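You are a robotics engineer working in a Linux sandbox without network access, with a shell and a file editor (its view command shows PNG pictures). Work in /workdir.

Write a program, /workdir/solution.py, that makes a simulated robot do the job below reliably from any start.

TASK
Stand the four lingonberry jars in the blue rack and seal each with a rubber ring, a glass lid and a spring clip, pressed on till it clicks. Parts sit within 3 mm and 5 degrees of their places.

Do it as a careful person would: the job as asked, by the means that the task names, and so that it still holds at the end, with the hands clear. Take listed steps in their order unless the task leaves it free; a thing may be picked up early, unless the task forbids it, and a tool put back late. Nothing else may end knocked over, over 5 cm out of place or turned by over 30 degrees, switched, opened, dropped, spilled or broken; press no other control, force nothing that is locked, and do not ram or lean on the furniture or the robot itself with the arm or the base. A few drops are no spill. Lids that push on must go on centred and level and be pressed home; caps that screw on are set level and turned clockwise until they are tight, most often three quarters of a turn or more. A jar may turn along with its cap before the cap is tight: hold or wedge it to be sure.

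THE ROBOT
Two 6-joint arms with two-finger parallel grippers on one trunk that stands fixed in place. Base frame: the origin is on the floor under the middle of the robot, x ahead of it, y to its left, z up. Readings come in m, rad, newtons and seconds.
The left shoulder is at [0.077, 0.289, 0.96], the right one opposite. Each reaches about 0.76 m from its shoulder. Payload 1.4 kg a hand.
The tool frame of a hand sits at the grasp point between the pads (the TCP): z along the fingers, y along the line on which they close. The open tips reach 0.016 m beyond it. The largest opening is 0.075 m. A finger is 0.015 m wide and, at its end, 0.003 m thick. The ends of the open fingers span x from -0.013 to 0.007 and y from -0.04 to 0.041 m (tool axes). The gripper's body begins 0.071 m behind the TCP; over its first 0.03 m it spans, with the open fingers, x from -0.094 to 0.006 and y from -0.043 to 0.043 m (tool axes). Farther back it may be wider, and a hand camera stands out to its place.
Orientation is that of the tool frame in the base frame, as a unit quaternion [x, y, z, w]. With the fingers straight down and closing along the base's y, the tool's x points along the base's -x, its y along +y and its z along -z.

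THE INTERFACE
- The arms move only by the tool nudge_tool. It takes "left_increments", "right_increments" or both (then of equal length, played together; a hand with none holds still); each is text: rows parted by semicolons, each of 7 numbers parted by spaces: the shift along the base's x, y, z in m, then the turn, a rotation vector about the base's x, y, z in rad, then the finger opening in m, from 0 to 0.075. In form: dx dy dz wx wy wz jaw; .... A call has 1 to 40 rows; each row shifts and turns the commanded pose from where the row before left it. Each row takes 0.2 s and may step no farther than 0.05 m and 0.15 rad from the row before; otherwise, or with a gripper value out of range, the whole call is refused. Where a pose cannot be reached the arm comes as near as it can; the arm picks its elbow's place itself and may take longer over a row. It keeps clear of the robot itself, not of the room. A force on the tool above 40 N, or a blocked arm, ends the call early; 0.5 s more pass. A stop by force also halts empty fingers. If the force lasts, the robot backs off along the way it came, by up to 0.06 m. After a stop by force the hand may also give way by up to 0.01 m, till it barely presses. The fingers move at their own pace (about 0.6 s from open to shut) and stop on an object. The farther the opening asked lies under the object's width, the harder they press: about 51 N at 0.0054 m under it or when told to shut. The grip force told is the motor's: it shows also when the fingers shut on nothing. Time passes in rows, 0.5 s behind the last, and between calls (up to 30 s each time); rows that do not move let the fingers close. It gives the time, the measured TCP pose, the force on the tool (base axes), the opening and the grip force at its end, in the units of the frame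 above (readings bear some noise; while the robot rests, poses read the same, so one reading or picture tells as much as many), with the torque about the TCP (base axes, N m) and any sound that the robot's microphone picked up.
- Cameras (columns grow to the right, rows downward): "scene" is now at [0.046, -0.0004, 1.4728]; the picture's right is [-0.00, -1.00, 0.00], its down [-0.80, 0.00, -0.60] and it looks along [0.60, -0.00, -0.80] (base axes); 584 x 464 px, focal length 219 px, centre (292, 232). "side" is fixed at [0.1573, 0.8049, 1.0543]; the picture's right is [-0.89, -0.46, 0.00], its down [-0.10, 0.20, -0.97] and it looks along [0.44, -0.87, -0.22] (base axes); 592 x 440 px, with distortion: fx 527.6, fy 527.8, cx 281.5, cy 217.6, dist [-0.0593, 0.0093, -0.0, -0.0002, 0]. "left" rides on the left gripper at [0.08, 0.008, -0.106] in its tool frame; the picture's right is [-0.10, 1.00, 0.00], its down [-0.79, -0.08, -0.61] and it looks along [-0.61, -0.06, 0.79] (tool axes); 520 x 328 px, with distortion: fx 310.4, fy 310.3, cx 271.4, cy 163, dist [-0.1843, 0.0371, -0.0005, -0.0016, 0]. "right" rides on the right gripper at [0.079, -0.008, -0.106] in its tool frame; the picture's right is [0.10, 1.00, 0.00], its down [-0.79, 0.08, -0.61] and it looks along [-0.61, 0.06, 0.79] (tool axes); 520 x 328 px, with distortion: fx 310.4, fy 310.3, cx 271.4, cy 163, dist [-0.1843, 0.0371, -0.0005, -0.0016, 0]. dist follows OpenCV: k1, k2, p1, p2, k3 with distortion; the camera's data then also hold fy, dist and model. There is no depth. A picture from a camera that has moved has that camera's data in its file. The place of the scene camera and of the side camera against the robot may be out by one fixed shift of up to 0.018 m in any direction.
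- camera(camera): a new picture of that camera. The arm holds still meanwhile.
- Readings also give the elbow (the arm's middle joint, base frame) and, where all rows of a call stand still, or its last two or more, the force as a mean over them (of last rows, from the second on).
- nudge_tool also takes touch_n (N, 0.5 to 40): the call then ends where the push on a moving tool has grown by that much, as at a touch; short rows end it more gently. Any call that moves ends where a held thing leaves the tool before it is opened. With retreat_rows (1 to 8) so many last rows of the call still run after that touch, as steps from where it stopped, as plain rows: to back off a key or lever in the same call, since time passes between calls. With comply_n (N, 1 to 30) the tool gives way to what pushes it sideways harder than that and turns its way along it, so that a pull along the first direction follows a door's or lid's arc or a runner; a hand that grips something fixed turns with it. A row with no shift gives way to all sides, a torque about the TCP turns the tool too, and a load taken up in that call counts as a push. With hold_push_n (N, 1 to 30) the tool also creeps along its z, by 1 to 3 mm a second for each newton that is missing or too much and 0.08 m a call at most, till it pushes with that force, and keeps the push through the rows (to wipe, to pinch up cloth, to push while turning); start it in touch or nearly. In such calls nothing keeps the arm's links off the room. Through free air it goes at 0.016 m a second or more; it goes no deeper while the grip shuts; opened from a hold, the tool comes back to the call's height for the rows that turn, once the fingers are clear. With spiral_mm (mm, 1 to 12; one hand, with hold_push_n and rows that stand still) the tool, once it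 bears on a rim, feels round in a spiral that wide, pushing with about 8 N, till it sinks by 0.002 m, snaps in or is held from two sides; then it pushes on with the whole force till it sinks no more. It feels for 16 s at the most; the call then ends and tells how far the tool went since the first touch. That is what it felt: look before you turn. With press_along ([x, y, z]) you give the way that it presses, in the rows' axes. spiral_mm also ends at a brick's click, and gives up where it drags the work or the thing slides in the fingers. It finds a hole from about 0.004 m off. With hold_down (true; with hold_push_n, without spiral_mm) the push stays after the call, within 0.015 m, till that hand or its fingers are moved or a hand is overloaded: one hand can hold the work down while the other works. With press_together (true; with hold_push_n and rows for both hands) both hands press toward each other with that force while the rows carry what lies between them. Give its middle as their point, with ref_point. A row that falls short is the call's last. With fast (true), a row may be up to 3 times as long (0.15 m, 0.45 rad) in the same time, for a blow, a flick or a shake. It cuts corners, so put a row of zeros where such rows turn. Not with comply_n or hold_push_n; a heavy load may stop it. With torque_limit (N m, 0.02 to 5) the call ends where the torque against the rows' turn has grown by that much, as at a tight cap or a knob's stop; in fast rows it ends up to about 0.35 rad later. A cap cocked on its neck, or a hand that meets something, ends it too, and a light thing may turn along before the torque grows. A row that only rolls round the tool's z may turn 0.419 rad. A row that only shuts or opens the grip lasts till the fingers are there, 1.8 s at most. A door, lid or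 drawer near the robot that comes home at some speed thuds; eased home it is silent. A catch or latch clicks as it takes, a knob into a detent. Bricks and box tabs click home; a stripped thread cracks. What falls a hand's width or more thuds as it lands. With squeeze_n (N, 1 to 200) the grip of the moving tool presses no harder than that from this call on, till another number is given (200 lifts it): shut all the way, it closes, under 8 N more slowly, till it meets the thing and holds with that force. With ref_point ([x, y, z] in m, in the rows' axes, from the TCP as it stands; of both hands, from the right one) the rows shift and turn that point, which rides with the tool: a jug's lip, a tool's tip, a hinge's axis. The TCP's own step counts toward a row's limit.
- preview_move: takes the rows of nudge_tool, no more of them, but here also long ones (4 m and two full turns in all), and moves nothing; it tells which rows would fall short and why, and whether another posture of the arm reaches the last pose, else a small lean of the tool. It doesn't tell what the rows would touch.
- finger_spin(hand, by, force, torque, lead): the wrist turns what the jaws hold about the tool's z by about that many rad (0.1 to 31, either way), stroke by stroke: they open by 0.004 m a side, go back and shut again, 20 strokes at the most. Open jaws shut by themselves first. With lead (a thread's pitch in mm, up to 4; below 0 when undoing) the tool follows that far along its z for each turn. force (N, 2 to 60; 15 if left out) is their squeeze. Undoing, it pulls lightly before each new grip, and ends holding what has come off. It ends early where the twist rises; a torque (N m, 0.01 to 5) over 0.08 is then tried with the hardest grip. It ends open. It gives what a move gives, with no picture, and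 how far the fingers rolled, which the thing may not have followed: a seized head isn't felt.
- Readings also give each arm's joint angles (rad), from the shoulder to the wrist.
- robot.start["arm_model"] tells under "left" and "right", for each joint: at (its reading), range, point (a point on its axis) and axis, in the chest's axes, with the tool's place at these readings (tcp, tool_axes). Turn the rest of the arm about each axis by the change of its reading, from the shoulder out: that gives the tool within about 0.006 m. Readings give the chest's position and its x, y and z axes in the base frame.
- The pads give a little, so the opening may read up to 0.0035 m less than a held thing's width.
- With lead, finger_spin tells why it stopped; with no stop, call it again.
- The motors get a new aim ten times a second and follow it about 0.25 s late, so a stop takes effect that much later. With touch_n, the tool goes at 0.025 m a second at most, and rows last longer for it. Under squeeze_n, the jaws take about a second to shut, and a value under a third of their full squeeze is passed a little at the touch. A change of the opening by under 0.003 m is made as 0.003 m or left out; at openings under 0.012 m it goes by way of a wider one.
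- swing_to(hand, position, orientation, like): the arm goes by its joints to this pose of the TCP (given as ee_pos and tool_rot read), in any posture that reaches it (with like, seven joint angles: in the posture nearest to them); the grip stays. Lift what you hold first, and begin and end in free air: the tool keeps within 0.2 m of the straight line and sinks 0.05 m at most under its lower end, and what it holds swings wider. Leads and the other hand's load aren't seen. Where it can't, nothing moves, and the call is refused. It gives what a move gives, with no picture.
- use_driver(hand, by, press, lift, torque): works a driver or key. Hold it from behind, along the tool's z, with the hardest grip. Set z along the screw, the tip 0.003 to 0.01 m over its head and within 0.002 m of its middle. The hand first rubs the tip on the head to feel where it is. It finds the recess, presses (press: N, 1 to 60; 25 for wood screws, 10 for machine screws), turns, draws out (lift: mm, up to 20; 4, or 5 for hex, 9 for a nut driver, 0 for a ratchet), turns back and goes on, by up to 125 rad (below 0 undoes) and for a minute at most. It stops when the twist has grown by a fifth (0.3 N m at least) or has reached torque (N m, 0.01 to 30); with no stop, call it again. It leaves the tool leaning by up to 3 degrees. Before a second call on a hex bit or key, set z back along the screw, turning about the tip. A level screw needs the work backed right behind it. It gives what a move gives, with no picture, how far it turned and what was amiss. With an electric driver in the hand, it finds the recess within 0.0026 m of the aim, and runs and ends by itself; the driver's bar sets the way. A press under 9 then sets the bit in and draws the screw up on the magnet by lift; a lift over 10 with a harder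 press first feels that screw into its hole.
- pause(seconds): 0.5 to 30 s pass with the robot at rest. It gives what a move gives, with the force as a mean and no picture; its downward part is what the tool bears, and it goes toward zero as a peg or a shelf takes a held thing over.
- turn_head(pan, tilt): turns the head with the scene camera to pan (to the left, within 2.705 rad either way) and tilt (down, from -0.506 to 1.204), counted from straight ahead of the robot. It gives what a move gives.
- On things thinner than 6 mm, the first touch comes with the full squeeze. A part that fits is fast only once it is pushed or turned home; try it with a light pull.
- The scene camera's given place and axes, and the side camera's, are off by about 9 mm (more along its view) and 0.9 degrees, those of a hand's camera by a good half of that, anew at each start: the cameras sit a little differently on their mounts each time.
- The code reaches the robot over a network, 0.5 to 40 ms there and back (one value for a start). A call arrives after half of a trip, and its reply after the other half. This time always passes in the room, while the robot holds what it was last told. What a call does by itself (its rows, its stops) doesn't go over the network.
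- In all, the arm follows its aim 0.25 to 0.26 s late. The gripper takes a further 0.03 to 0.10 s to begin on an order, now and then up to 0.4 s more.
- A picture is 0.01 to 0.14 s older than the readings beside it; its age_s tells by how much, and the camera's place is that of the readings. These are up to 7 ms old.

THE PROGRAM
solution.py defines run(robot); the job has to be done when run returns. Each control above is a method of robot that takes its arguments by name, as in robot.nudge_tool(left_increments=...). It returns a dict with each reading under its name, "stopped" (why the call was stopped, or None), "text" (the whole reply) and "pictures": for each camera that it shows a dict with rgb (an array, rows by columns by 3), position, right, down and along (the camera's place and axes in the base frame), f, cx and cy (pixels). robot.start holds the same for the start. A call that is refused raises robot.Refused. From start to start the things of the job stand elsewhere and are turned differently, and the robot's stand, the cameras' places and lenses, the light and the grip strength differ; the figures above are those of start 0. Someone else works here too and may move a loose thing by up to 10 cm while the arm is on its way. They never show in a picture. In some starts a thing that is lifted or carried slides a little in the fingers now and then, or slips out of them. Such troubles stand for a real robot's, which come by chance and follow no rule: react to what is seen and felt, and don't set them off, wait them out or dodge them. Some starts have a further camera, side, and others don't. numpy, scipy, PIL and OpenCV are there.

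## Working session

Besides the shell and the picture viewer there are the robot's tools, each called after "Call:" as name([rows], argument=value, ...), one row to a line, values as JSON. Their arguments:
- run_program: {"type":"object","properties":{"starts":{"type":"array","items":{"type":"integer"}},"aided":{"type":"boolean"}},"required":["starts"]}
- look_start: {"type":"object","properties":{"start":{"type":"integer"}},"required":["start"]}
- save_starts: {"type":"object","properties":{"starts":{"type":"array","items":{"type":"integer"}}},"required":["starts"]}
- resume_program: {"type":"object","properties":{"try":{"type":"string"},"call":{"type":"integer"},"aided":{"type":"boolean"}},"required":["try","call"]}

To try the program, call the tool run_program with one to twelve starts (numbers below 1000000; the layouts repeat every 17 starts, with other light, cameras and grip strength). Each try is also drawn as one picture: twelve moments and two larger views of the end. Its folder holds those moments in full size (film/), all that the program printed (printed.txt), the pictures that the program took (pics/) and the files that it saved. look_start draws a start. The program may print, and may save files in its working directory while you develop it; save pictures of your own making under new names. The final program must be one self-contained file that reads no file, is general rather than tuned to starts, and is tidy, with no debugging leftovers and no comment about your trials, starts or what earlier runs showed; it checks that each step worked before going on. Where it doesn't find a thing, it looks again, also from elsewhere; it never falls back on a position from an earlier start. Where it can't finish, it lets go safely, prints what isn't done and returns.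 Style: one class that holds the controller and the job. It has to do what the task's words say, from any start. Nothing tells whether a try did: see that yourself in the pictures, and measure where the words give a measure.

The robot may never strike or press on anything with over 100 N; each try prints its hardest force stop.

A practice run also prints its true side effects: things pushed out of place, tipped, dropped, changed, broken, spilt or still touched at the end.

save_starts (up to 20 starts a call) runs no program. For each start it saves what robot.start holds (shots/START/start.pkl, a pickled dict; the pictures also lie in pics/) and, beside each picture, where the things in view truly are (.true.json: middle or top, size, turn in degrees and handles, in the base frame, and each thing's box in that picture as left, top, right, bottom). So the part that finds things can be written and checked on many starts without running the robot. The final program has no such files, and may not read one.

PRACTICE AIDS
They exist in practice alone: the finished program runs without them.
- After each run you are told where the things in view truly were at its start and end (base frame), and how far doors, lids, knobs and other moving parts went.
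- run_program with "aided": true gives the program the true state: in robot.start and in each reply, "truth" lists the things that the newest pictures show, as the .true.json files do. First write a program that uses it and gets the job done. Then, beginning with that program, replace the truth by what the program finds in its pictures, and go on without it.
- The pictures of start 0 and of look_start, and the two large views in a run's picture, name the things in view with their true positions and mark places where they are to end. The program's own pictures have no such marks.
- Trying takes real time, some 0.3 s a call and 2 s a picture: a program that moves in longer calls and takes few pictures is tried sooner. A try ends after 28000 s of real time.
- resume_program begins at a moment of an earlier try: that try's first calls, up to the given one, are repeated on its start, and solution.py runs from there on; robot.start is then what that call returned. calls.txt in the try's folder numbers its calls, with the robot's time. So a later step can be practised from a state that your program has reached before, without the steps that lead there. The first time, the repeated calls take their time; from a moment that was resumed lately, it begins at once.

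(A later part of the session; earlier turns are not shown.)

```bash
cd /workdir && wc -l src/*.py && cat src/a_base.py
```

```text
   554 src/a_base.py
   289 src/b_vis.py
   364 src/c_arm.py
   162 src/d_find.py
   136 src/d_plan.py
   188 src/d_take.py
   141 src/d_zput.py
   137 src/d_zzjob.py
  1971 total
"""Stands four jars in a rack and seals each with a rubber ring, a glass lid and a spring clip."""
from itertools import permutations, product
from types import SimpleNamespace as Record

import cv2
import numpy as np

X, Y, UP = np.eye(3)
FINGERS_DOWN = np.diag([-1.0, 1.0, -1.0])
DEG = np.pi / 180
MM = 0.001

# The arm: link lengths, joint ranges, and the joints' dead bands (rad) and stiffness (N m per rad).
UPPER_ARM, FOREARM, FOREARM_BEND, WRIST = 0.264, np.hypot(0.245, 0.06), np.arctan2(0.06, 0.245), 0.074
WRIST_TO_TCP = np.array([0.044, 0.0, 0.1663])
JOINT_LOW = np.array([-2.5, -1.53, 0.04, -1.53, 0.04, -2.05])
JOINT_HIGH = np.array([2.5, 2.05, 3.05, 1.53, 3.1, 2.05])
DEAD_BAND = np.array([0.005, 0.016, -0.012, 0.011, 0.009, 0.007])
STIFFNESS = np.array([80.0, 80.0, 80.0, 10.0, 10.0, 10.0])
FADE = (1.7, 1.5, 1.3, 1.15, 1.0, 0.85, 0.7)

# The hand in its tool frame. A finger's outline is (x, thickness, z), round from the back of the pad.
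OPEN = 0.075
FINGER = MM * np.array([(-35.9, 0, -30), (-29.2, 0, -20), (-22.4, 0, -10), (-16, 0, 0), (-9.4, 0, 8), (-1.9, 0, 16),
                        (9, 0, 16), (9, 2.7, 16), (9, 4.7, 5), (9, 6.2, -5), (9, 8.8, -15), (9, 13.2, -25),
                        (9, 17.3, -35), (9, 21.4, -45)])
FINGER_ROOT = MM * np.array([(-63, 0, -38), (-94, 0, -50), (-94, 22, -68), (9, 22, -68), (9, 0, -68)])
PAD, PAD_END, PIVOT = MM * np.array([(2.5, 0.0, 9.0), (4.0, 0.0, 13.0), (-2.0, 0.0, -7.0)])
LEANS = np.arange(-40, 56, 5) * DEG
PALM = MM * np.array([(x, y, -68) for x in (-100, 6) for y in (-64, 64)])
HAND = MM * np.array([(x, y, z) for x in (-94, -60, -27, 6) for y in (-55, -18, 18, 55) for z in (-71, -101)]
                     + [(88 + x, y, -117 + z) for x in (-20, 0, 20) for y in (-22, 0, 22) for z in (-20, 0, 20)]
                     + [(x, 0, -125) for x in (20, 45)])
BASE_FRONT, BASE_TOP = 0.170, 0.890

# Heights in the base frame, and the rack.
TABLE, BOARD, ON_PUCK, PLATE = 0.740, 0.750, 0.766, 0.746
PLATE_RADIUS, WELL_OFFSET, RIM_OUTER, RIM_INNER, RIM_HEIGHT = 0.110, 0.050, 0.0317, 0.0278, 0.014

# The table within the arms' reach, as a grid of places to be searched.
SPOTS = np.array([[(x, y, BOARD) for y in np.arange(-0.7, 0.71, 0.02)] for x in np.arange(0.2, 0.73, 0.02)])

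# The parts in the order in which they go on. Heights count from a part's underside: `seat` is where that lies in the
# finished rack, `top` the height of its most telling outline, and `tips` that of the fingertips that hold it. At `hover`
# over its seat it is clear of what lies below, and if it stops at `caught` it has met something. `approach` and `widths`
# are the hand's opening before and in the grip, and `sides` is where it is gripped (0: across its middle). `sure` is
# the least score that shows the part somewhere on the table, `shown` the least one that shows it in its place.
PARTS = {"jar": Record(seat=0.7475, top=0.061, tips=0.047, hover=0.028, caught=0.0065, approach=OPEN,
                       widths=(0.049, 0.062), sides=(0,), rolls=(-14, -7, 0, 7, 14), force=25, sure=0.5, shown=0.38),
         "ring": Record(seat=0.812, top=0.002, tips=-0.005, hover=0.024, caught=0.0, approach=0.018,
                        widths=(0.002, 0.011), sides=(-1, 1), rolls=(-14, 0, 14), force=200, sure=0.62, shown=0.7),
         "lid": Record(seat=0.8145, top=0.011, tips=-0.001, hover=0.02, caught=0.005, approach=OPEN,
                       widths=(0.049, 0.059), sides=(0,), rolls=(0,), force=20, sure=0.62, shown=0.55),
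         "clip": Record(seat=0.8045, top=0.026, tips=0.030, hover=0.036, caught=0.014, approach=0.05,
                        widths=(0.01, 0.018), sides=(0,), rolls=(0,), force=15, sure=0.54, shown=0.46)}
NECK_TOP = 0.8205

# How far the rack may be expected to shift and turn from a guessed pose.
UPRIGHT = [0.01, 0.01, 0.0005, 0.003, 0.003, 0.1]

# A move that costs more than this is not made.
AWKWARD = 60

# A ring: the radius of its wall's middle, the opening that just pinches it, and how it hangs when it is off its seat.
WALL, RING_PINCH, HANG_SHIFT, HANG = 0.025, 0.0568, 0.009, 31 * DEG


# ---------------------------------------------------------------- geometry

def turn(vector):
    """The rotation matrix of a rotation vector."""
    return cv2.Rodrigues(np.asarray(vector, float))[0]


def turn_between(first, second):
    """The rotation vector, in base axes, that takes one orientation to another."""
    return cv2.Rodrigues(second @ first.T)[0].ravel()


def from_quaternion(quaternion):
    sine = np.linalg.norm(quaternion[:3])
    return turn(np.asarray(quaternion[:3]) / max(sine, 1e-9) * 2 * np.arctan2(sine, quaternion[3]))


def unit(vectors):
    return vectors / (np.linalg.norm(vectors, axis=-1, keepdims=True) + 1e-12)


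def flat(vector):
    return np.array([vector[0], vector[1], 0.0])


def apart(first, second):
    """The horizontal distance between two points."""
    return np.hypot(first[0] - second[0], first[1] - second[1])


def angle_between(first, second):
    return np.arccos(np.clip(first @ second, -1, 1))


def tilt_to(axis):
    """The smallest rotation that takes the vertical to this axis."""
    return turn(unit(np.cross(UP, axis)) * angle_between(UP, axis))


def circle(count, radius=1.0, height=0.0):
    angles = np.arange(count) * 2 * np.pi / count
    return np.stack([radius * np.cos(angles), radius * np.sin(angles), np.full(count, height)], 1)


def hand_frame(yaw, lean):
    """Fingers down, leaning by `lean` toward the direction `yaw`, with the camera behind them."""
    return turn(UP * yaw) @ turn(-Y * lean) @ FINGERS_DOWN


def across(yaw):
    """The direction in which the fingers close at this yaw."""
    return np.array([-np.sin(yaw), np.cos(yaw), 0.0])


def grasp_pose(tips, position, axis, yaw, lean, side=0):
    """The tool pose that holds a part with its axis through the middle of the pads or, with a side, by its wall there.
    A wall that slopes across the fingers is met half way."""
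    hand, pad = hand_frame(yaw, lean), PAD_END if side else PAD
    tilt = tilt_to(unit(axis - 0.5 * abs(side) * (axis @ across(yaw)) * across(yaw)))
    height = tips + np.max((pad - FINGER[5:7]) @ hand[2])
    return position + side * WALL * tilt_to(axis) @ across(yaw) + tilt @ (UP * height - hand @ pad), tilt @ hand


def tips_height(position, frame):
    return position[2] + np.min(FINGER[5:7] @ frame[2])


def solve(residual, x, spread, scale, rounds=2):
    """Robust Gauss-Newton fit of x, which is expected within `spread` of zero."""
    for _ in range(rounds):
        errors = residual(x)
        slopes = np.stack([(residual(x + 0.01 * step) - errors) / 0.01 for step in np.diag(spread)], 1)
        weights = 1 / (scale ** 2 + errors ** 2)
        normal = slopes.T @ (slopes * weights[:, None]) + np.eye(len(x))
        x = x - spread * np.linalg.solve(normal, slopes.T @ (weights * errors) + x / spread)
    return x


# ---------------------------------------------------------------- kinematics (side: +1 left, -1 right)

def shoulder(side):
    return np.array([0.06, 0.3 * side, 0.96])


def bearing(side, point):
    offset = point - shoulder(side)
    return np.arctan2(offset[1], offset[0])


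def chain(side, q):
    """The places of shoulder, elbow, wrist and hand, and the tool's orientation."""
    slope = q[1] + q[2] - np.pi / 2
    pitch = slope + q[3] - np.pi / 2
    swing = turn(UP * -side * q[0])
    links = [(0.02, 0, 0), (UPPER_ARM * np.sin(q[1]), 0, UPPER_ARM * np.cos(q[1])),
             (FOREARM * np.cos(FOREARM_BEND - slope), 0, FOREARM * np.sin(FOREARM_BEND - slope)),
             (-WRIST * np.sin(pitch), 0, -WRIST * np.cos(pitch))]
    frame = swing @ turn(Y * pitch) @ turn(X * side * (q[4] - np.pi / 2)) @ turn(UP * side * q[5]) @ FINGERS_DOWN
    return shoulder(side) + np.cumsum(links, 0) @ swing.T, frame


def forward(side, q):
    places, frame = chain(side, q)
    return places[3] + frame @ WRIST_TO_TCP, frame


def inverse(side, position, frame):
    """The joint angles for a tool pose, and how much farther the elbow could stretch."""
    hand = position - frame @ WRIST_TO_TCP - shoulder(side)
    swing = np.arctan2(hand[1], hand[0])
    local = turn(UP * -swing) @ frame @ FINGERS_DOWN
    pitch = np.arctan2(local[0, 2], local[2, 2])
    out = np.hypot(hand[0], hand[1]) + WRIST * np.sin(pitch) - 0.02
    high = hand[2] + WRIST * np.cos(pitch)
    span = np.hypot(out, high)
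    cosine = (span ** 2 + UPPER_ARM ** 2 - FOREARM ** 2) / (2 * span * UPPER_ARM)
    upper = np.arctan2(high, out) + np.arccos(np.clip(cosine, -1, 1))
    slope = FOREARM_BEND - np.arctan2(high - UPPER_ARM * np.sin(upper), out - UPPER_ARM * np.cos(upper))
    q = [-side * swing, np.pi / 2 - upper, slope + upper, np.pi / 2 + pitch - slope,
         np.pi / 2 - side * np.arcsin(np.clip(local[1, 2], -1, 1)), side * np.arctan2(local[1, 0], local[1, 1])]
    return np.array(q), UPPER_ARM + FOREARM - span


def weight_torques(side, q):
    """Roughly what each joint bears of the arm's own weight, in units of 10 N m."""
    places, frame = chain(side, q)
    swing = turn(UP * -side * q[0])
    pitch = q[1] + q[2] + q[3] - np.pi
    axes = np.array([UP, swing[:, 1], swing[:, 1], swing[:, 1], side * swing @ turn(Y * pitch)[:, 0], -side * frame[:, 2]])
    centres = np.array([places[:2].mean(0), places[1:3].mean(0), places[3], places[3] + 0.06 * frame[:, 2]])
    borne = np.array([1.3, 1.0, 0.45, 0.9]) * (np.arange(6)[:, None] <= np.array([1, 2, 3, 5]))
    levers = borne @ centres - borne.sum(1)[:, None] * places[[0, 0, 1, 2, 3, 3]]
    return 0.981 * (levers[:, 0] * axes[:, 1] - levers[:, 1] * axes[:, 0])


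def joint_errors(side, q, flaws):
    """How far the links lie from the motors' readings. flaws: six offsets, six compliances, the base's shift."""
    return flaws[:6] + flaws[6:12] * weight_torques(side, q)


def true_pose(side, q, flaws):
    position, frame = forward(side, q + joint_errors(side, q, flaws))
    return position + flaws[12:], frame


def pad_moves(side, q):
    """How the middle of the pads moves with each joint."""
    places = [position + frame @ PAD for position, frame in (forward(side, q + step) for step in 1e-4 * np.eye(7, 6))]
    return (np.array(places[:6]) - places[6]) / 1e-4


def dither(side, q):
    """A joint step that breaks every joint's friction while the pads nearly stay where they are."""
    moves = pad_moves(side, q)
    step = DEAD_BAND.copy()
    step[1] += 0.035 * max(np.linalg.norm(moves[0]) - 0.3, 0)
    step[4] *= -np.sign(moves[0] @ moves[4])
    step[3] *= -np.sign(moves[3] @ (step[1:3] @ moves[1:3]))
    return step


# ---------------------------------------------------------------- pictures

def make_view(picture):
    return Record(rgb=np.asarray(picture["rgb"], np.float32), origin=np.array(picture["position"], float),
                  axes=np.array([picture["right"], picture["down"], picture["along"]], float).T,
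                  focal=np.array([picture["f"], picture.get("fy", picture["f"])]),
                  centre=np.array([picture["cx"], picture["cy"]], float),
                  lens=np.array(picture.get("dist", np.zeros(5)), float),
                  hidden=np.zeros(np.shape(picture["rgb"])[:2], np.uint8))


def changed(record, **fields):
    return Record(**{**vars(record), **fields})


def project(view, points):
    local = (points - view.origin) @ view.axes
    x, y = np.moveaxis(local[..., :2] / np.maximum(local[..., 2:], 0.01), -1, 0)
    k1, k2, p1, p2, k3 = view.lens
    r2 = np.minimum(x * x + y * y, 2.5)
    radial = 1 + r2 * (k1 + r2 * (k2 + r2 * k3))
    bent = [x * radial + 2 * p1 * x * y + p2 * (r2 + 2 * x * x), y * radial + p1 * (r2 + 2 * y * y) + 2 * p2 * x * y]
    return np.stack(bent, -1) * view.focal + view.centre


def on_level(view, pixels, height):
    """Where the rays through these pixels meet a horizontal plane."""
    pixels = np.asarray(pixels, float)
    plain = cv2.undistortPointsIter(((pixels - view.centre) / view.focal).reshape(-1, 1, 2), np.eye(3), view.lens,
                                    None, None, (cv2.TERM_CRITERIA_COUNT, 20, 0)).reshape(pixels.shape)
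    rays = np.concatenate([plain, np.ones_like(plain[..., :1])], -1) @ view.axes.T
    return view.origin + rays * (height - view.origin[2]) / np.minimum(rays[..., 2:], -0.01)


def sample(image, pixels):
    grid = np.clip(pixels, -9, 9999).reshape(-1, pixels.shape[-2], 2).astype(np.float32)
    values = cv2.remap(image, grid, None, cv2.INTER_LINEAR, borderMode=cv2.BORDER_REPLICATE)
    return values.reshape(pixels.shape[:-1] + image.shape[2:])


def in_sight(view, pixels):
    rows, columns = view.hidden.shape
    inside = (pixels.min(-1) > 3) & (pixels[..., 0] < columns - 4) & (pixels[..., 1] < rows - 4)
    return inside & (sample(view.hidden, pixels) == 0)


def paint(mask, view, points):
    """Fills the outline of a convex body."""
    pixels = np.clip(project(view, points), -4000, 4000).round().astype(np.int32)
    cv2.fillConvexPoly(mask, cv2.convexHull(pixels), 255)


def find_edges(view, pixels, normals, reach, tone):
    """Looks along each normal for the place where `tone` falls most (without one: where the colour changes most).
    Gives how far along it lies, and how strong it is."""
    steps = np.arange(-reach - 4, reach + 4.1, 0.5)
    across = normals[:, ::-1] * (-1, 1)
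    lines = pixels[:, None] + normals[:, None] * steps[:, None]
    colours = sum(sample(view.rgb, lines + across[:, None] * shift) for shift in (-1, 0, 1)) / 3
    if tone is None:
        levels = np.log(colours + 15)
        falls = np.linalg.norm(levels[:, 5:-11] - levels[:, 11:-5], axis=2)
    else:
        levels = tone(colours)
        falls = levels[:, 4:-12] - levels[:, 12:-4]
    each = np.arange(len(pixels))
    best = np.argmax(falls * (1 - 0.3 * (steps[8:-8] / reach) ** 2), 1)
    near = best[:, None] + np.arange(4, 13)
    change = unit(colours[each, best + 4] - colours[each, best + 12])
    slopes = np.einsum("ntc,nc->nt", colours[each[:, None], near - 1] - colours[each[:, None], near + 1], change)
    weights = np.maximum(slopes - 0.5 * slopes.max(1, keepdims=True), 0) + 1e-9
    offsets = (weights * steps[near]).sum(1) / weights.sum(1)
    return offsets, falls[each, best] * in_sight(view, pixels + normals * offsets[:, None])


def trace(view, outline, position, frame, reach):
    """Finds a body's edges near where they should be. `outline(eye)` gives, in the body's own frame, curves as
    (points, tangents, tone, least strength); a curve runs anticlockwise round its inside as the eye sees it."""
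    found = []
    for points, tangents, tone, least in outline((view.origin - position) @ frame):
        pixels = project(view, position + points @ frame.T)
        along = unit(project(view, position + (points + 1e-4 * unit(tangents)) @ frame.T) - pixels)
        normals = along[:, ::-1] * (-1, 1)
        seen = in_sight(view, pixels) if len(points) else np.zeros(0, bool)
        if seen.any():
            offsets, strength = find_edges(view, pixels[seen], normals[seen], reach, tone)
            found.append((points[seen], pixels[seen] + normals[seen] * offsets[:, None], normals[seen], offsets,
                          strength > least))
    if not found:
        return Record(points=np.zeros((0, 3)), pixels=np.zeros((0, 2)), normals=np.zeros((0, 2)), seen=0, hits=0)
    points, pixels, normals, offsets, good = (np.concatenate(column) for column in zip(*found))
    return Record(points=points[good], pixels=pixels[good], normals=normals[good], seen=len(good),
                  hits=np.sum(good & (np.abs(offsets) < 1.2)))


def align(views, outline, position, frame, spread, reaches):
    """Moves a body from a guessed pose till its outline lies on the edges in the pictures. `spread` is how far it may
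    be expected to shift and turn. Gives the pose, the count of outline points in sight, and the share that fit."""
    x = np.zeros(6)
    for reach in reaches:
        traces = [trace(view, outline, position + x[:3], turn(x[3:]) @ frame, reach) for view in views]

        def residual(x):
            moved = turn(x[3:]) @ frame
            return np.concatenate([((project(view, position + x[:3] + edges.points @ moved.T) - edges.pixels)
                                    * edges.normals).sum(1) for view, edges in zip(views, traces)])

        x = solve(residual, x, np.asarray(spread, float), max(reach / 4, 0.6))
    position, frame = position + x[:3], turn(x[3:]) @ frame
    traces = [trace(view, outline, position, frame, 2) for view in views]
    seen = sum(edges.seen for edges in traces)
    return Record(position=position, frame=frame, seen=seen, fit=sum(edges.hits for edges in traces) / max(seen, 1))


def blobs(mask, least):
    """The pixels of each patch in a mask that has at least this area, largest first."""
    count, labels, stats, _ = cv2.connectedComponentsWithStats(mask.astype(np.uint8))
    order = [i for i in np.argsort(-stats[:, 4]) if i and stats[i, 4] >= least]
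    return [np.argwhere(labels == i)[:, ::-1] for i in order]


def darkness(colours):
    return -np.log(colours.max(-1) + 15)


def blueness(colours):
    return np.log((colours[..., 2] + 12) / (colours[..., 0] + 12))


# ---------------------------------------------------------------- outlines

def finger_outline(opening):
    pieces = [(a + (b - a) * share, b - a) for a, b in zip(FINGER, FINGER[1:]) for share in (0.15, 0.38, 0.62, 0.85)]
    points, tangents = (np.array(column) for column in zip(*pieces))
    curves = [((points + Y * opening / 2) * (1, side, 1), -side * tangents * (1, side, 1), darkness, 0.3)
              for side in (-1, 1)]
    return lambda eye: curves


def finger_points(opening):
    return [(np.vstack([FINGER, FINGER_ROOT]) + Y * opening / 2) * (1, side, 1) for side in (-1, 1)]


def well_places():
    return [WELL_OFFSET * np.array([x, y, 0.0]) for x in (-1, 1) for y in (-1, 1)]


def plate_outline(eye):
    round_ = circle(90)
    far = (PLATE_RADIUS * round_ - eye)[:, :2] * round_[:, :2] @ (1, 1) > 0
    return [(PLATE_RADIUS * round_ + UP * np.where(far, 0, TABLE - PLATE)[:, None], np.cross(UP, round_), blueness, 0.25)]


def rack_outline(eye, tone=None):
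    """The plate's far edge and both sides of each rim, from the middle of the plate's top."""
    round_ = circle(90)
    round_ = round_[(PLATE_RADIUS * round_ - eye)[:, :2] * round_[:, :2] @ (1, 1) > 0]
    curves = [(PLATE_RADIUS * round_, np.cross(UP, round_), tone, 0.15)]
    round_ = circle(36)
    for radius, sense in ((RIM_OUTER, -1), (RIM_INNER, 1)):
        points = np.vstack([well + radius * round_ for well in well_places()])
        outward = np.tile(round_, (4, 1))
        raised = sense * ((points - eye) * outward).sum(1) < 0
        curves.append((points + UP * RIM_HEIGHT * raised[:, None], sense * np.cross(UP, outward), tone, 0.15))
    return curves


def cylinder(radius, bottom, top, count=12):
    return np.vstack([circle(count, radius, bottom), circle(count, radius, top)])


# Each part's bulk in its own frame, whose origin is the middle of its underside.
BODY = {"jar": cylinder(0.029, 0, 0.073), "ring": cylinder(0.029, 0, 0.004), "lid": cylinder(0.028, 0, 0.013),
        "clip": cylinder(0.036, 0, 0.045)}


def drum(eye, radius, bottom, top, creases=False, spacing=0.004):
    """Points and tangents on an upright cylinder's silhouette, and on its near rims if `creases`."""
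    round_ = circle(int(2 * np.pi * radius / spacing) + 8)
    side_seen = round_ @ eye > radius
    points, tangents, outward = [], [], []
    for height, sense in ((bottom, -1), (top, 1)):
        end_seen = sense * (eye[2] - height) > 0
        keep = (side_seen | end_seen) if creases else (side_seen != end_seen)
        points.append(radius * round_[keep] + UP * height)
        tangents.append(np.cross(UP, round_[keep]))
        outward.append(round_[keep] if end_seen else np.tile(UP * sense, (keep.sum(), 1)))
    if np.hypot(*eye[:2]) > 1.5 * radius:
        heights = np.arange(bottom + spacing / 2, top, spacing)[:, None]
        for sense in (-1, 1):
            out = turn(UP * sense * np.arccos(radius / np.hypot(*eye[:2]))) @ unit(flat(eye))
            points.append(radius * out + UP * heights)
            tangents.append(UP + 0 * heights)
            outward.append(out + 0 * heights)
    points, tangents, outward = np.vstack(points), np.vstack(tangents), np.vstack(outward)
    return points, tangents * np.sign((np.cross(tangents, outward) * (points - eye)).sum(1))[:, None]


def crossing(eye, points, height):
    """Where the line from each point to the eye passes this height; far away if it doesn't."""
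    share = (height - points[:, 2:]) / (eye[2] - points[:, 2:] + 1e-9)
    return np.where((share > 1e-3) & (share < 1), points + (eye - points) * share, 9.0)


def unless_behind(eye, curve, *drums):
    """The part of a curve that no drum (radius, bottom, top) hides."""
    points, tangents = curve
    seen = np.ones(len(points), bool)
    for radius, bottom, top in drums:
        for height in np.linspace(bottom, top, int((top - bottom) / 0.005) + 2):
            seen &= np.linalg.norm(crossing(eye, points, height)[:, :2], axis=1) > radius - 0.0002
    return points[seen], tangents[seen]


def hoop(eye, radius, height, spacing=0.004):
    round_ = circle(int(2 * np.pi * radius / spacing) + 8)
    return radius * round_ + UP * height, np.cross(UP, round_) * np.sign(eye[2] - height)


def redness(colours):
    return np.log((colours[..., 0] + 12) / (colours[..., 1] + 12))


def greenness(colours):
    return -redness(colours)


# Drums are (radius, bottom, top) in their part's frame. A clip's leg is a strip along a profile of (radius, 0, height).
FRUIT, HEAP = MM * np.array([(24.4, 4.9, 54.2), (18.2, 54.2, 67.2)])
FLANGE, GLASS = MM * np.array([(29.0, 60.0, 63.1), (26.4, 1.3, 60.0)])
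RING, RING_HOLE = MM * np.array([28.85, 0.6, 2.6]), 0.0225
LID = MM * np.array([27.8, 1.0, 11.3])
KNOB, HUB = MM * np.array([(7.6, 32.2, 44.1), (11.0, 26.5, 27.5)])
LEG, LEG_SIDE = MM * np.array([(11.0, 0, 25.8), (28.1, 0, 25.8), (30.8, 0, 23.0), (30.1, 0, 2.9), (33.9, 0, 0)]), 0.0046

# The convex pieces of each part, for what it hides.
PIECES = {"jar": [BODY["jar"]], "lid": [BODY["lid"]],
          "ring": [cylinder(0.0035, 0, 0.003, 6) + spot for spot in circle(40, WALL)],
          "clip": [cylinder(0.0115, 0.026, 0.045)] + [np.vstack([piece - Y * 0.005, piece + Y * 0.005]) @ turn(UP * yaw * DEG)
                                                      for piece in (LEG[:2], LEG[1:]) for yaw in (0, 120, 240)]}


def only(keep, curve):
    return curve[0][keep], curve[1][keep]


def jar_outline(eye):
    """From above, the glass and the fruit's top. From the side, where the glass hardly shows, the fruit alone. In between,
    glare hides the colour of the fruit's top, and its sides show instead."""
    slope = (eye[2] - HEAP[2]) / (np.hypot(*eye[:2]) + 1e-9)
    fruit, heap = drum(eye, *FRUIT, spacing=0.003), drum(eye, *HEAP, spacing=0.003)
    if slope > 0.4:
        body = unless_behind(eye, hoop(eye, FRUIT[0], FRUIT[2], 0.003), HEAP) if slope > 0.7 else only(fruit[1][:, 2] != 0, fruit)
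        return [(*unless_behind(eye, drum(eye, *FLANGE), FRUIT, HEAP), None, 0.05),
                (*unless_behind(eye, drum(eye, *GLASS), FLANGE), None, 0.05),
                (*body, redness, 0.06), (*hoop(eye, HEAP[0], HEAP[2], 0.003), redness if slope > 0.9 else None, 0.06)]
    beside_heap = np.abs(fruit[0] @ unit(np.cross(UP, eye))) > HEAP[0]
    base = hoop(eye, GLASS[0], GLASS[1], 0.0015)
    base_shows = (base[0] @ flat(eye) > 0.3 * GLASS[0] * np.hypot(*eye[:2])) & (eye[2] < -0.15 * np.hypot(*eye[:2]))
    return [(*only(beside_heap | (fruit[0][:, 2] < FRUIT[2] - 1e-4), fruit), redness, 0.06),
            (*unless_behind(eye, only(heap[0][:, 2] > HEAP[1] + 1e-4, heap), FRUIT), redness, 0.06),
            (*only(base_shows, base), None, 0.12)]


def held_jar_outline(eye):
    """One outline for all the ways in which a jar may hang in the hand, so that their fits can be compared."""
    def open_topped(radius, bottom, top):
        curve = drum(eye, radius, bottom, top, spacing=0.003)
        return only(curve[0][:, 2] < top - 1e-4, curve)

    if eye[2] - HEAP[2] < -0.2 * np.hypot(*eye[:2]):
        return jar_outline(eye)
    heap, flange = drum(eye, *HEAP, spacing=0.003), hoop(eye, FLANGE[0], FLANGE[2])
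    return [(*unless_behind(eye, open_topped(*GLASS), FLANGE), None, 0.05), (*open_topped(*FRUIT), None, 0.06),
            (*only(heap[1][:, 2] != 0, heap), redness, 0.06), (*hoop(eye, HEAP[0], HEAP[2], 0.003), None, 0.06),
            (*only(flange[0] @ flat(eye) > 0, flange), None, 0.05)]


def lid_outline(eye):
    return [(*hoop(eye, LID[0], LID[2], 0.003), greenness, 0.05),
            (*unless_behind(eye, drum(eye, LID[0], 0, LID[1]), (LID[0], 0.003, LID[2])), None, 0.05)]


def ring_outline(eye):
    """The outside, and the near edge of the hole: a peg or a jar's neck may hide the far one."""
    inner, tangents = hoop(eye, RING_HOLE, RING[2] if eye[2] > 0 else RING[1], 0.003)
    near = (inner - eye)[:, :2] * inner[:, :2] @ (1, 1) < 0.2 * RING_HOLE * np.hypot(*eye[:2])
    return [(*drum(eye, *RING, spacing=0.003), redness, 0.08), (inner[near], -tangents[near], redness, 0.08)]


def clip_outline(eye):
    strip = [(a + (b - a) * share + Y * LEG_SIDE * side, b - a) for a, b, count in zip(LEG, LEG[1:], (7, 1, 3, 2))
             for share in (np.arange(count) + 0.5) / count for side in (-1, 1)]
    strip += [(corner + Y * LEG_SIDE * share, Y) for corner in LEG[1:] for share in (-0.4, 0.4)]
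    points, tangents = (np.array(column) for column in zip(*strip))
    turns = [turn(UP * i * 2 * np.pi / 3) for i in range(3)]
    points, tangents = np.vstack([points @ each.T for each in turns]), np.vstack([tangents @ each.T for each in turns])
    covered = np.zeros(len(points), bool)
    for each in turns:
        over = crossing(eye, points, LEG[1, 2]) @ each
        covered |= (over[:, 0] > 0) & (over[:, 0] < LEG[2, 0]) & (np.abs(over[:, 1]) < LEG_SIDE) & (points[:, 2] < LEG[2, 2])
    return [(*unless_behind(eye, only(~covered, (points, tangents)), KNOB, HUB), None, 0.04),
            (*unless_behind(eye, hoop(eye, *HUB[:2]), KNOB), None, 0.04),
            (*drum(eye, *KNOB, creases=True, spacing=0.003), None, 0.04)]


def stack_outline(count):
    """A jar in its well with the first parts on it: `count` is 1 for the jar alone, 2 with its ring, 3 with the lid too."""
    ring_at, lid_at = (UP * (PARTS[kind].seat - PARTS["jar"].seat) for kind in ("ring", "lid"))
    floor = PLATE - PARTS["jar"].seat

    def outline(eye):
        well = [(*unless_behind(eye, drum(eye, RIM_OUTER, floor, floor + RIM_HEIGHT), GLASS, FLANGE), None, 0.1)]
        if count == 1:
            return well + jar_outline(eye)
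        rim, tangents = drum(eye - ring_at, *RING, spacing=0.002)
        curves = [unless_behind(eye, drum(eye, *GLASS), (FLANGE[0], FLANGE[1], lid_at[2])), (rim + ring_at, tangents)]
        if count == 2:
            return well + [(*curve, None, 0.05) for curve in curves + [hoop(eye, HEAP[0], HEAP[2], 0.003)]]
        return well + [(*unless_behind(eye, curve, (LID[0], lid_at[2], lid_at[2] + LID[2])), None, 0.05) for curve in curves] + [
            (*hoop(eye, LID[0], lid_at[2] + LID[2], 0.002), greenness, 0.05)]

    return outline


OUTLINE = {"jar": jar_outline, "ring": ring_outline, "lid": lid_outline, "clip": clip_outline}
```

```bash
cd /workdir && cat src/c_arm.py
```

```text
# ---------------------------------------------------------------- the controller and the job

class Preserver:
    def __init__(self, robot):
        self.robot = robot
        self.reading = robot.start
        self.heard = ""
        self.stage = None
        self.rack = None
        self.rack_sightings = []
        self.things = []
        self.pegs = []
        self.vacated = []
        self.unseen = np.zeros(SPOTS.shape[:2])
        self.surveys = 0
        self.wells = [Record(place=place, stack=[], failures=0) for place in well_places()]
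        self.arms = [self.make_arm("left", 1), self.make_arm("right", -1)]

    def make_arm(self, name, side):
        arm = Record(name=name, side=side, flaws=np.zeros(15), bias=np.zeros(6), jaw=OPEN, load=None, parked=False)
        position, frame = arm.command = arm.aim = self.measured(arm)
        view = arm.blank = make_view(self.robot.start["pictures"][name])
        arm.mount = (view.origin - position) @ frame, frame.T @ view.axes
        return arm

    # ------------------------------------------------------------ moving

    def measured(self, arm):
        return np.array(self.reading[arm.name + "_ee_pos"]), from_quaternion(self.reading[arm.name + "_tool_rot"])

    def joints(self, arm):
        return inverse(arm.side, *self.measured(arm))[0]

    def pose(self, arm):
        """Where the tool truly is, as far as the arm's flaws are known."""
        return true_pose(arm.side, self.joints(arm), arm.flaws)

    def opening(self, arm):
        return self.reading[arm.name + "_gripper_width"]

    def motor_angles(self, arm, position, frame):
        q = inverse(arm.side, position - arm.flaws[12:], frame)[0]
        return q - joint_errors(arm.side, q, arm.flaws)

    def slack(self, arm, position, frame):
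        """How far, in about rad, a pose lies within the arm's reach; below zero it lies outside."""
        q, stretch = inverse(arm.side, position - arm.flaws[12:], frame)
        q = q - joint_errors(arm.side, q, arm.flaws)
        to_stretch = min(q[2], np.pi) - FOREARM_BEND - 0.3 if stretch > 0 else -1
        return min(np.min(q - JOINT_LOW) - 0.04, np.min(JOINT_HIGH - q) - 0.04, to_stretch)

    def send(self, arm, targets, jaws=None, **options):
        """Plays one row for each set of motor angles. Tells whether all of them ran."""
        rows, arm.parked = [], False
        position, frame = arm.command
        for q, jaw in zip(targets, jaws or [arm.jaw] * len(targets)):
            new_position, new_frame = forward(arm.side, q)
            step = np.r_[new_position - position, turn_between(frame, new_frame)]
            parts = int(max(np.linalg.norm(step[:3]) / 0.049, np.linalg.norm(step[3:]) / 0.148)) + 1
            rows += [" ".join(f"{value:.6f}" for value in (*step / parts, jaw))] * parts
            position, frame, arm.jaw = new_position, new_frame, jaw
        for first in range(0, len(rows), 40):
            self.reading = self.robot.nudge_tool(**{arm.name + "_increments": ";".join(rows[first:first + 40])}, **options)
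            self.heard += "".join(line for line in self.reading["text"].splitlines() if line.startswith("heard"))
            if self.reading["stopped"] or "out of reach" in self.reading["text"]:
                arm.command, arm.aim = self.measured(arm), self.pose(arm)
                return False
        arm.command = position, frame
        return True

    def grip(self, arm, jaw, force=200):
        return self.send(arm, [inverse(arm.side, *arm.command)[0]], [jaw], squeeze_n=force)

    def line(self, arm, position, frame, step):
        """Motor angles along the straight line from the present aim to a new one."""
        start, start_frame = arm.aim
        rotation = turn_between(start_frame, frame)
        count = int(max(np.linalg.norm(position - start) / step, np.linalg.norm(rotation) / 0.08)) + 1
        arm.aim = position, frame
        return [self.motor_angles(arm, start + (position - start) * share, turn(rotation * share) @ start_frame)
                for share in np.arange(1, count + 1) / count]

    def glide(self, arm, position, frame=None, step=0.005, fade=FADE):
        """A precise straight move. A small dither keeps the joints from sticking, and fades out at the end."""
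        path = self.line(arm, position, arm.aim[1] if frame is None else frame, step)
        shake, sizes = dither(arm.side, path[-1]), (1.15,) * len(path) + fade + (0,)
        path += path[-1:] * (len(sizes) - len(path))
        return self.send(arm, [q + arm.bias + shake * size * (-1) ** i for i, (q, size) in enumerate(zip(path, sizes))])

    def pushed(self, arm, path):
        """The path from the present reading, with each moving joint led by its dead band."""
        lead = np.abs(dither(arm.side, path[0])) * np.clip((path[-1] - path[0]) / 0.002, -1, 1)
        return [q + arm.bias + 0.8 * lead for q in path[1:]]

    def slide(self, arm, shift, step=0.015):
        """A smooth straight move without dither."""
        start = self.motor_angles(arm, *arm.aim)
        return self.send(arm, self.pushed(arm, [start] + self.line(arm, arm.aim[0] + shift, arm.aim[1], step)))

    def slide_to(self, arm, position, frame):
        """A quick straight move."""
        return self.send(arm, [q + arm.bias for q in self.line(arm, position, frame, 0.025)])

    def sweep(self, arm, poses):
        """Motor angles through these poses, even in the joints and short enough for one row each."""
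        corners = [self.motor_angles(arm, *pose) for pose in poses]
        path = []
        for first, second in zip(corners, corners[1:]):
            (start, start_frame), (end, end_frame) = forward(arm.side, first), forward(arm.side, second)
            count = int(max(np.linalg.norm(end - start) / 0.035, np.linalg.norm(turn_between(start_frame, end_frame)) / 0.13,
                            np.abs(second - first).max() / 0.13)) + 1
            path += [first + (second - first) * i / count for i in range(1, count + 1)]
        return path

    def raised(self, arm, pose, height):
        """The pose lifted to at least this height, and drawn toward the arm's own circle as far as needed."""
        position, frame = pose
        position = flat(position) + UP * max(position[2], height)
        outward = unit(flat(position - shoulder(arm.side)))
        inward = outward * np.sign(apart(position, shoulder(arm.side)) - 0.3)
        for back in np.arange(0, 0.15, 0.01):
            if self.slack(arm, position - inward * back, frame) > 0:
                return position - inward * back, frame
        return pose

    def travel(self, arm, position, frame):
        """A quick move through free air, as low as the things on the table allow."""
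        start, goal = arm.aim, (position, frame)
        obstacles = self.obstacles()
        wanted = min([0.025] + [self.room(arm, *pose, obstacles) - 0.002 for pose in (start, goal)])
        options = []
        for height in np.arange(min(start[0][2], position[2]), 1.01, 0.015).tolist() + [1.01]:
            corners = [start, self.raised(arm, start, height), self.raised(arm, goal, height), goal]
            path = self.sweep(arm, corners)
            poses = [true_pose(arm.side, q, arm.flaws) for q in path]
            room = min(self.room(arm, *pose, obstacles)
                       - min(0.025, wanted + 0.5 * min(apart(pose[0], start[0]), apart(pose[0], position)))
                       for pose in poses)
            options.append((room, path))
            if room >= 0:
                break
        arm.aim = goal
        path = max(options, key=lambda option: option[0])[1]
        return self.send(arm, [q + arm.bias for q in path])

    def park(self, arm):
        position = np.array([0.27, 0.46 * arm.side, 0.99])
        arm.parked = arm.parked or self.travel(arm, position, hand_frame(bearing(arm.side, position), 0))

    def make_way(self, arm):
        """Parks the other arm."""
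        self.park(self.arms[arm.side > 0])

    def holds(self, arm):
        if arm.load is None:
            return False
        narrowest, widest = PARTS[arm.load.thing.kind].widths
        return narrowest < self.opening(arm) < widest

    def check(self, arm, done=True):
        """Gives up the present move if the load is gone or the arm was stopped."""
        if arm.load and not self.holds(arm):
            raise RuntimeError(f"the {arm.load.thing.kind} is not in the hand")
        if not done:
            raise RuntimeError(f"the arm was stopped: {self.reading['stopped'] or 'out of reach'}")

    def steady(self, arm, position, frame, tolerance=0.001):
        """Glides to a pose in free air until the readings agree with it. What is left between them is made up for in
        later moves."""
        for _ in range(3):
            self.check(arm, self.glide(arm, position, frame, 0.008))
            lag = self.motor_angles(arm, position, frame) - self.joints(arm)
            arm.bias = np.clip(arm.bias + 0.8 * lag, -0.04, 0.04)
            if np.linalg.norm((self.pose(arm)[0] - position) * (1, 1, 0.6)) < tolerance:
                break

    def rise(self, arm, height, step):
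        """Lifts the hand straight up, drawing it in where the arm would not reach."""
        self.check(arm, self.slide(arm, UP * 0.02, min(step, 0.012)))
        position = self.raised(arm, arm.aim, arm.aim[0][2] + height - 0.02)[0]
        self.check(arm, self.slide(arm, position - arm.aim[0], step))

    # ------------------------------------------------------------ room for the hand

    def obstacles(self, *without):
        """Upright cylinders (x, y, radius, top) that the hand has to keep clear of, save these things and their pegs."""
        found = [(*shoulder(arm.side)[:2], 0.065, 1.05) for arm in self.arms]
        if self.rack and all(apart(thing.position, self.rack.position) > PLATE_RADIUS for thing in without):
            found.append((*self.rack.position[:2], PLATE_RADIUS, PLATE + 0.034))
        found += [(*peg[:2], 0.024, ON_PUCK + 0.005) for peg in self.pegs
                  if not any(is_on_peg(thing) and apart(thing.position, peg) < 0.03 for thing in without)]
        without += tuple(arm.load.thing for arm in self.arms if arm.load)
        for thing in self.things:
            if not any(thing is other for other in without):
                points = points_of(thing)
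                middle = points.mean(0)
                found.append((*middle[:2], np.linalg.norm((points - middle)[:, :2], axis=1).max(), points[:, 2].max()))
        return np.array(found)

    def room(self, arm, position, frame, obstacles, opening=None):
        """The least gap to the obstacles, the boards and the robot's base plate: of the hand as it is, with its load,
        or of the bare hand at a given opening."""
        points = [HAND] + finger_points(arm.jaw if opening is None else opening)
        if arm.load and opening is None:
            points.append(arm.load.position + BODY[arm.load.thing.kind] @ arm.load.frame.T)
        points = position + np.vstack(points) @ frame.T
        beside = np.linalg.norm(points[:, None, :2] - obstacles[:, :2], axis=2) - obstacles[:, 2]
        gaps = np.maximum(beside, points[:, 2:] - obstacles[:, 3])
        return min(gaps.min(), np.maximum(points[:, 0] - BASE_FRONT, points[:, 2] - BASE_TOP).min(),
                   points[:len(HAND), 2].min() - BOARD)

    # ------------------------------------------------------------ looking

    def picture(self, arm):
        """A picture of the hand's camera, placed in the room by the arm's true pose."""
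        view = make_view(self.robot.camera(camera=arm.name)["pictures"][arm.name])
        view.joints, view.opening = self.joints(arm), self.opening(arm)
        return self.placed(arm, view)

    def placed(self, arm, view):
        position, frame = view.tool = true_pose(arm.side, view.joints, arm.flaws)
        view.origin, view.axes = position + frame @ arm.mount[0], frame @ arm.mount[1]
        view.hidden = np.zeros_like(view.hidden)
        for points in finger_points(view.opening) + [PALM]:
            paint(view.hidden, view, position + points @ frame.T)
        view.hidden = cv2.dilate(view.hidden, np.ones((9, 9), np.uint8))
        return view

    def masked(self, arm, view, things=()):
        """The picture without the robot's base plate, the hand's load and these things."""
        rows, columns = view.hidden.shape
        grid = np.dstack(np.meshgrid(np.arange(4, columns, 8), np.arange(4, rows, 8)))
        plate = on_level(view, grid, min(BASE_TOP - 0.03, view.origin[2]))[..., 0] < BASE_FRONT
        hidden = cv2.resize(plate.astype(np.uint8), (columns, rows), interpolation=cv2.INTER_NEAREST)
        for thing in things:
            paint(hidden, view, points_of(thing))
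        for piece in PIECES[arm.load.thing.kind] if arm.load else ():
            paint(hidden, view, view.tool[0] + (arm.load.position + piece @ arm.load.frame.T) @ view.tool[1].T)
        return changed(view, hidden=view.hidden | cv2.dilate(hidden, np.ones((5, 5), np.uint8)))

    def toward(self, arm, view, place):
        """The picture without the load and the things that stand between the camera and a place."""
        return self.masked(arm, view, [thing for thing in self.things if apart(thing.position, place) > 0.045
                                       and apart(thing.position, view.origin) < apart(place, view.origin)
                                       and not (arm.load and thing is arm.load.thing)])

    def look_near(self, arm, position, frame, points):
        """Takes a picture of some points from near a pose and turned like it, so that the arm's errors are the same."""
        obstacles, options = self.obstacles(), []
        for shift in product((0, 0.04), (0, -0.04, 0.04, -0.075, 0.075), (-0.065, -0.1, -0.135), (0, 0.035)):
            look = self.raised(arm, (position + frame @ shift[:3] + UP * shift[3], frame), 0)
            if self.slack(arm, *look) > 0:
                view = self.placed(arm, changed(arm.blank, joints=self.motor_angles(arm, *look), opening=arm.jaw))
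                view = self.toward(arm, view, points.mean(0))
                options.append((8 * np.linalg.norm(look[0] - position) - 2.5 * in_sight(view, project(view, points)).mean()
                                - 100 * min(self.room(arm, *look, obstacles), 0.022), look))
        if not options:
            raise RuntimeError("there is no place to look from")
        look = min(options, key=lambda option: option[0])[1]
        self.check(arm, self.travel(arm, *look))
        self.steady(arm, *look, np.inf)
        return self.picture(arm)

    def vantage(self, arm, target, distance, yaw, lean):
        """The pose from which the target shows above the fingertips in the hand's picture."""
        frame = hand_frame(bearing(arm.side, target) + yaw, lean)
        origin, axes = arm.mount
        return target - frame @ (origin + distance * unit(axes[:, 2] - 0.22 * axes[:, 1])), frame

    def look_at(self, arm, target, distance, yaw=0.0, lean=0.0, lowest=0.86):
        """Takes a picture of a place, from as near to the wished yaw and lean as the arm can get."""
        self.make_way(arm)
        options = []
        obstacles = self.obstacles()
        for more_yaw in np.arange(-90, 91, 15) * DEG:
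            for more_lean in np.arange(-30, 41, 5) * DEG:
                for farther in (0, 0.03, 0.06, 0.1):
                    position, frame = self.vantage(arm, target, distance + farther, yaw + more_yaw, lean + more_lean)
                    cost = abs(more_yaw) + 2 * abs(more_lean) + 8 * farther
                    if position[2] >= lowest and self.slack(arm, position, frame) > 0:
                        options.append((cost, position, frame))
        for _, position, frame in sorted(options, key=lambda option: option[0]):
            eye = position + frame @ arm.mount[0]
            edge = eye[0] + (target[0] - 0.05 - eye[0]) * max(eye[2] - BASE_TOP, 0) / (eye[2] - target[2])
            if edge > BASE_FRONT and self.room(arm, position, frame, obstacles) > 0.03:
                self.travel(arm, position, frame)
                self.grip(arm, arm.jaw)
                return self.picture(arm)
        return None

    # ------------------------------------------------------------ calibration

    def find_fingers(self, arm, views):
        """Finds how the camera truly sits on the hand, from where the open fingers show."""
        view = changed(views[0], rgb=np.max([view.rgb for view in views], 0), origin=arm.mount[0], axes=arm.mount[1],
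                       hidden=np.zeros_like(views[0].hidden))
        found = align([view], finger_outline(OPEN), np.zeros(3), np.eye(3), [0.008] * 6, (40, 30, 20, 14, 8, 5, 3, 2, 2))
        if found.fit > 0.6:
            arm.mount = (view.origin - found.position) @ found.frame, found.frame.T @ view.axes
        return found.fit > 0.6

    def calibrate(self):
        """Fits both arms' flaws, and the rack's place, to all sightings of the rack."""
        def rack_pose(x):
            return np.array([x[30], x[31], PLATE]), turn(UP * x[32])

        def residual(x):
            rack, rack_frame = rack_pose(x)
            errors = []
            for arm, q, offset, relative in self.rack_sightings:
                position, frame = true_pose(arm.side, q, x[:15] if arm.side > 0 else x[15:30])
                camera = frame @ arm.mount[1]
                seen = turn(UP * round(turn_between(camera @ relative, rack_frame)[2] / (np.pi / 2)) * np.pi / 2)
                seen = seen @ camera @ relative
                errors += [(position + frame @ arm.mount[0] + camera @ offset - rack) / MM,
                           np.cross(rack_frame.T, seen.T).sum(0) / 2 / 0.004]
            return np.concatenate(errors)

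        spread = np.r_[np.tile([0.03] * 6 + [0.05] * 6 + [0.005] * 3, 2), 1, 1, 1]
        x = np.r_[self.arms[0].flaws, self.arms[1].flaws, self.rack.position[:2], turn_between(np.eye(3), self.rack.frame)[2]]
        for scale in (30, 5, 1, 1):
            x = solve(residual, x, spread, scale, 1)
        self.rack.position, self.rack.frame = rack_pose(x)
        for arm, flaws in zip(self.arms, (x[:15], x[15:30])):
            aim = self.motor_angles(arm, *arm.aim)
            arm.flaws = flaws
            arm.aim = true_pose(arm.side, aim, flaws)

    def learn_arm(self, arm):
        """Looks at the rack from several postures to learn how far the arm truly lies from its readings."""
        fingers_found, views, count = False, [], 0
        postures = [(0, 0, 0.33), (45, -10, 0.3), (-45, 10, 0.3), (0, 25, 0.33), (0, -15, 0.3), (20, 10, 0.36), (-20, 0, 0.36),
                    (30, -15, 0.4), (-30, 15, 0.4), (60, 10, 0.33), (-60, -10, 0.33)]
        for yaw, lean, distance in postures:
            view = self.look_at(arm, self.rack.position, distance, yaw * DEG, lean * DEG, 0.88 if count else 0.92)
            if view is None:
                continue
            views.append(view)
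            if len(views) <= 3 or not fingers_found:
                fingers_found = self.find_fingers(arm, views)
            found = find_rack(self.placed(arm, view), self.rack.position)
            if found:
                if not self.rack_sightings:
                    self.rack.frame = turn(UP * turn_between(np.eye(3), found.frame)[2])
                self.rack_sightings.append((arm, view.joints, (found.position - view.origin) @ view.axes,
                                            view.axes.T @ found.frame))
                self.calibrate()
                count += 1
            if count >= 4 and fingers_found:
                return
        if count < 2 or not fingers_found:
            raise RuntimeError(f"the {arm.name} hand's camera doesn't show the rack and the fingers well enough")

    def spot_rack(self):
        """Finds the rack's rough place with the head's camera."""
        for pan, tilt in ((0, 1.05), (0.3, 1.2), (-0.3, 1.2), (0, 0.85)):
            self.reading = self.robot.turn_head(pan=pan, tilt=tilt)
            middle = blue_disc(make_view(self.robot.camera(camera="scene")["pictures"]["scene"]), X * 0.4, 0.45)
            if middle is not None:
                self.rack = Record(position=middle, frame=np.eye(3))
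                return
        raise RuntimeError("the rack can't be seen")
```

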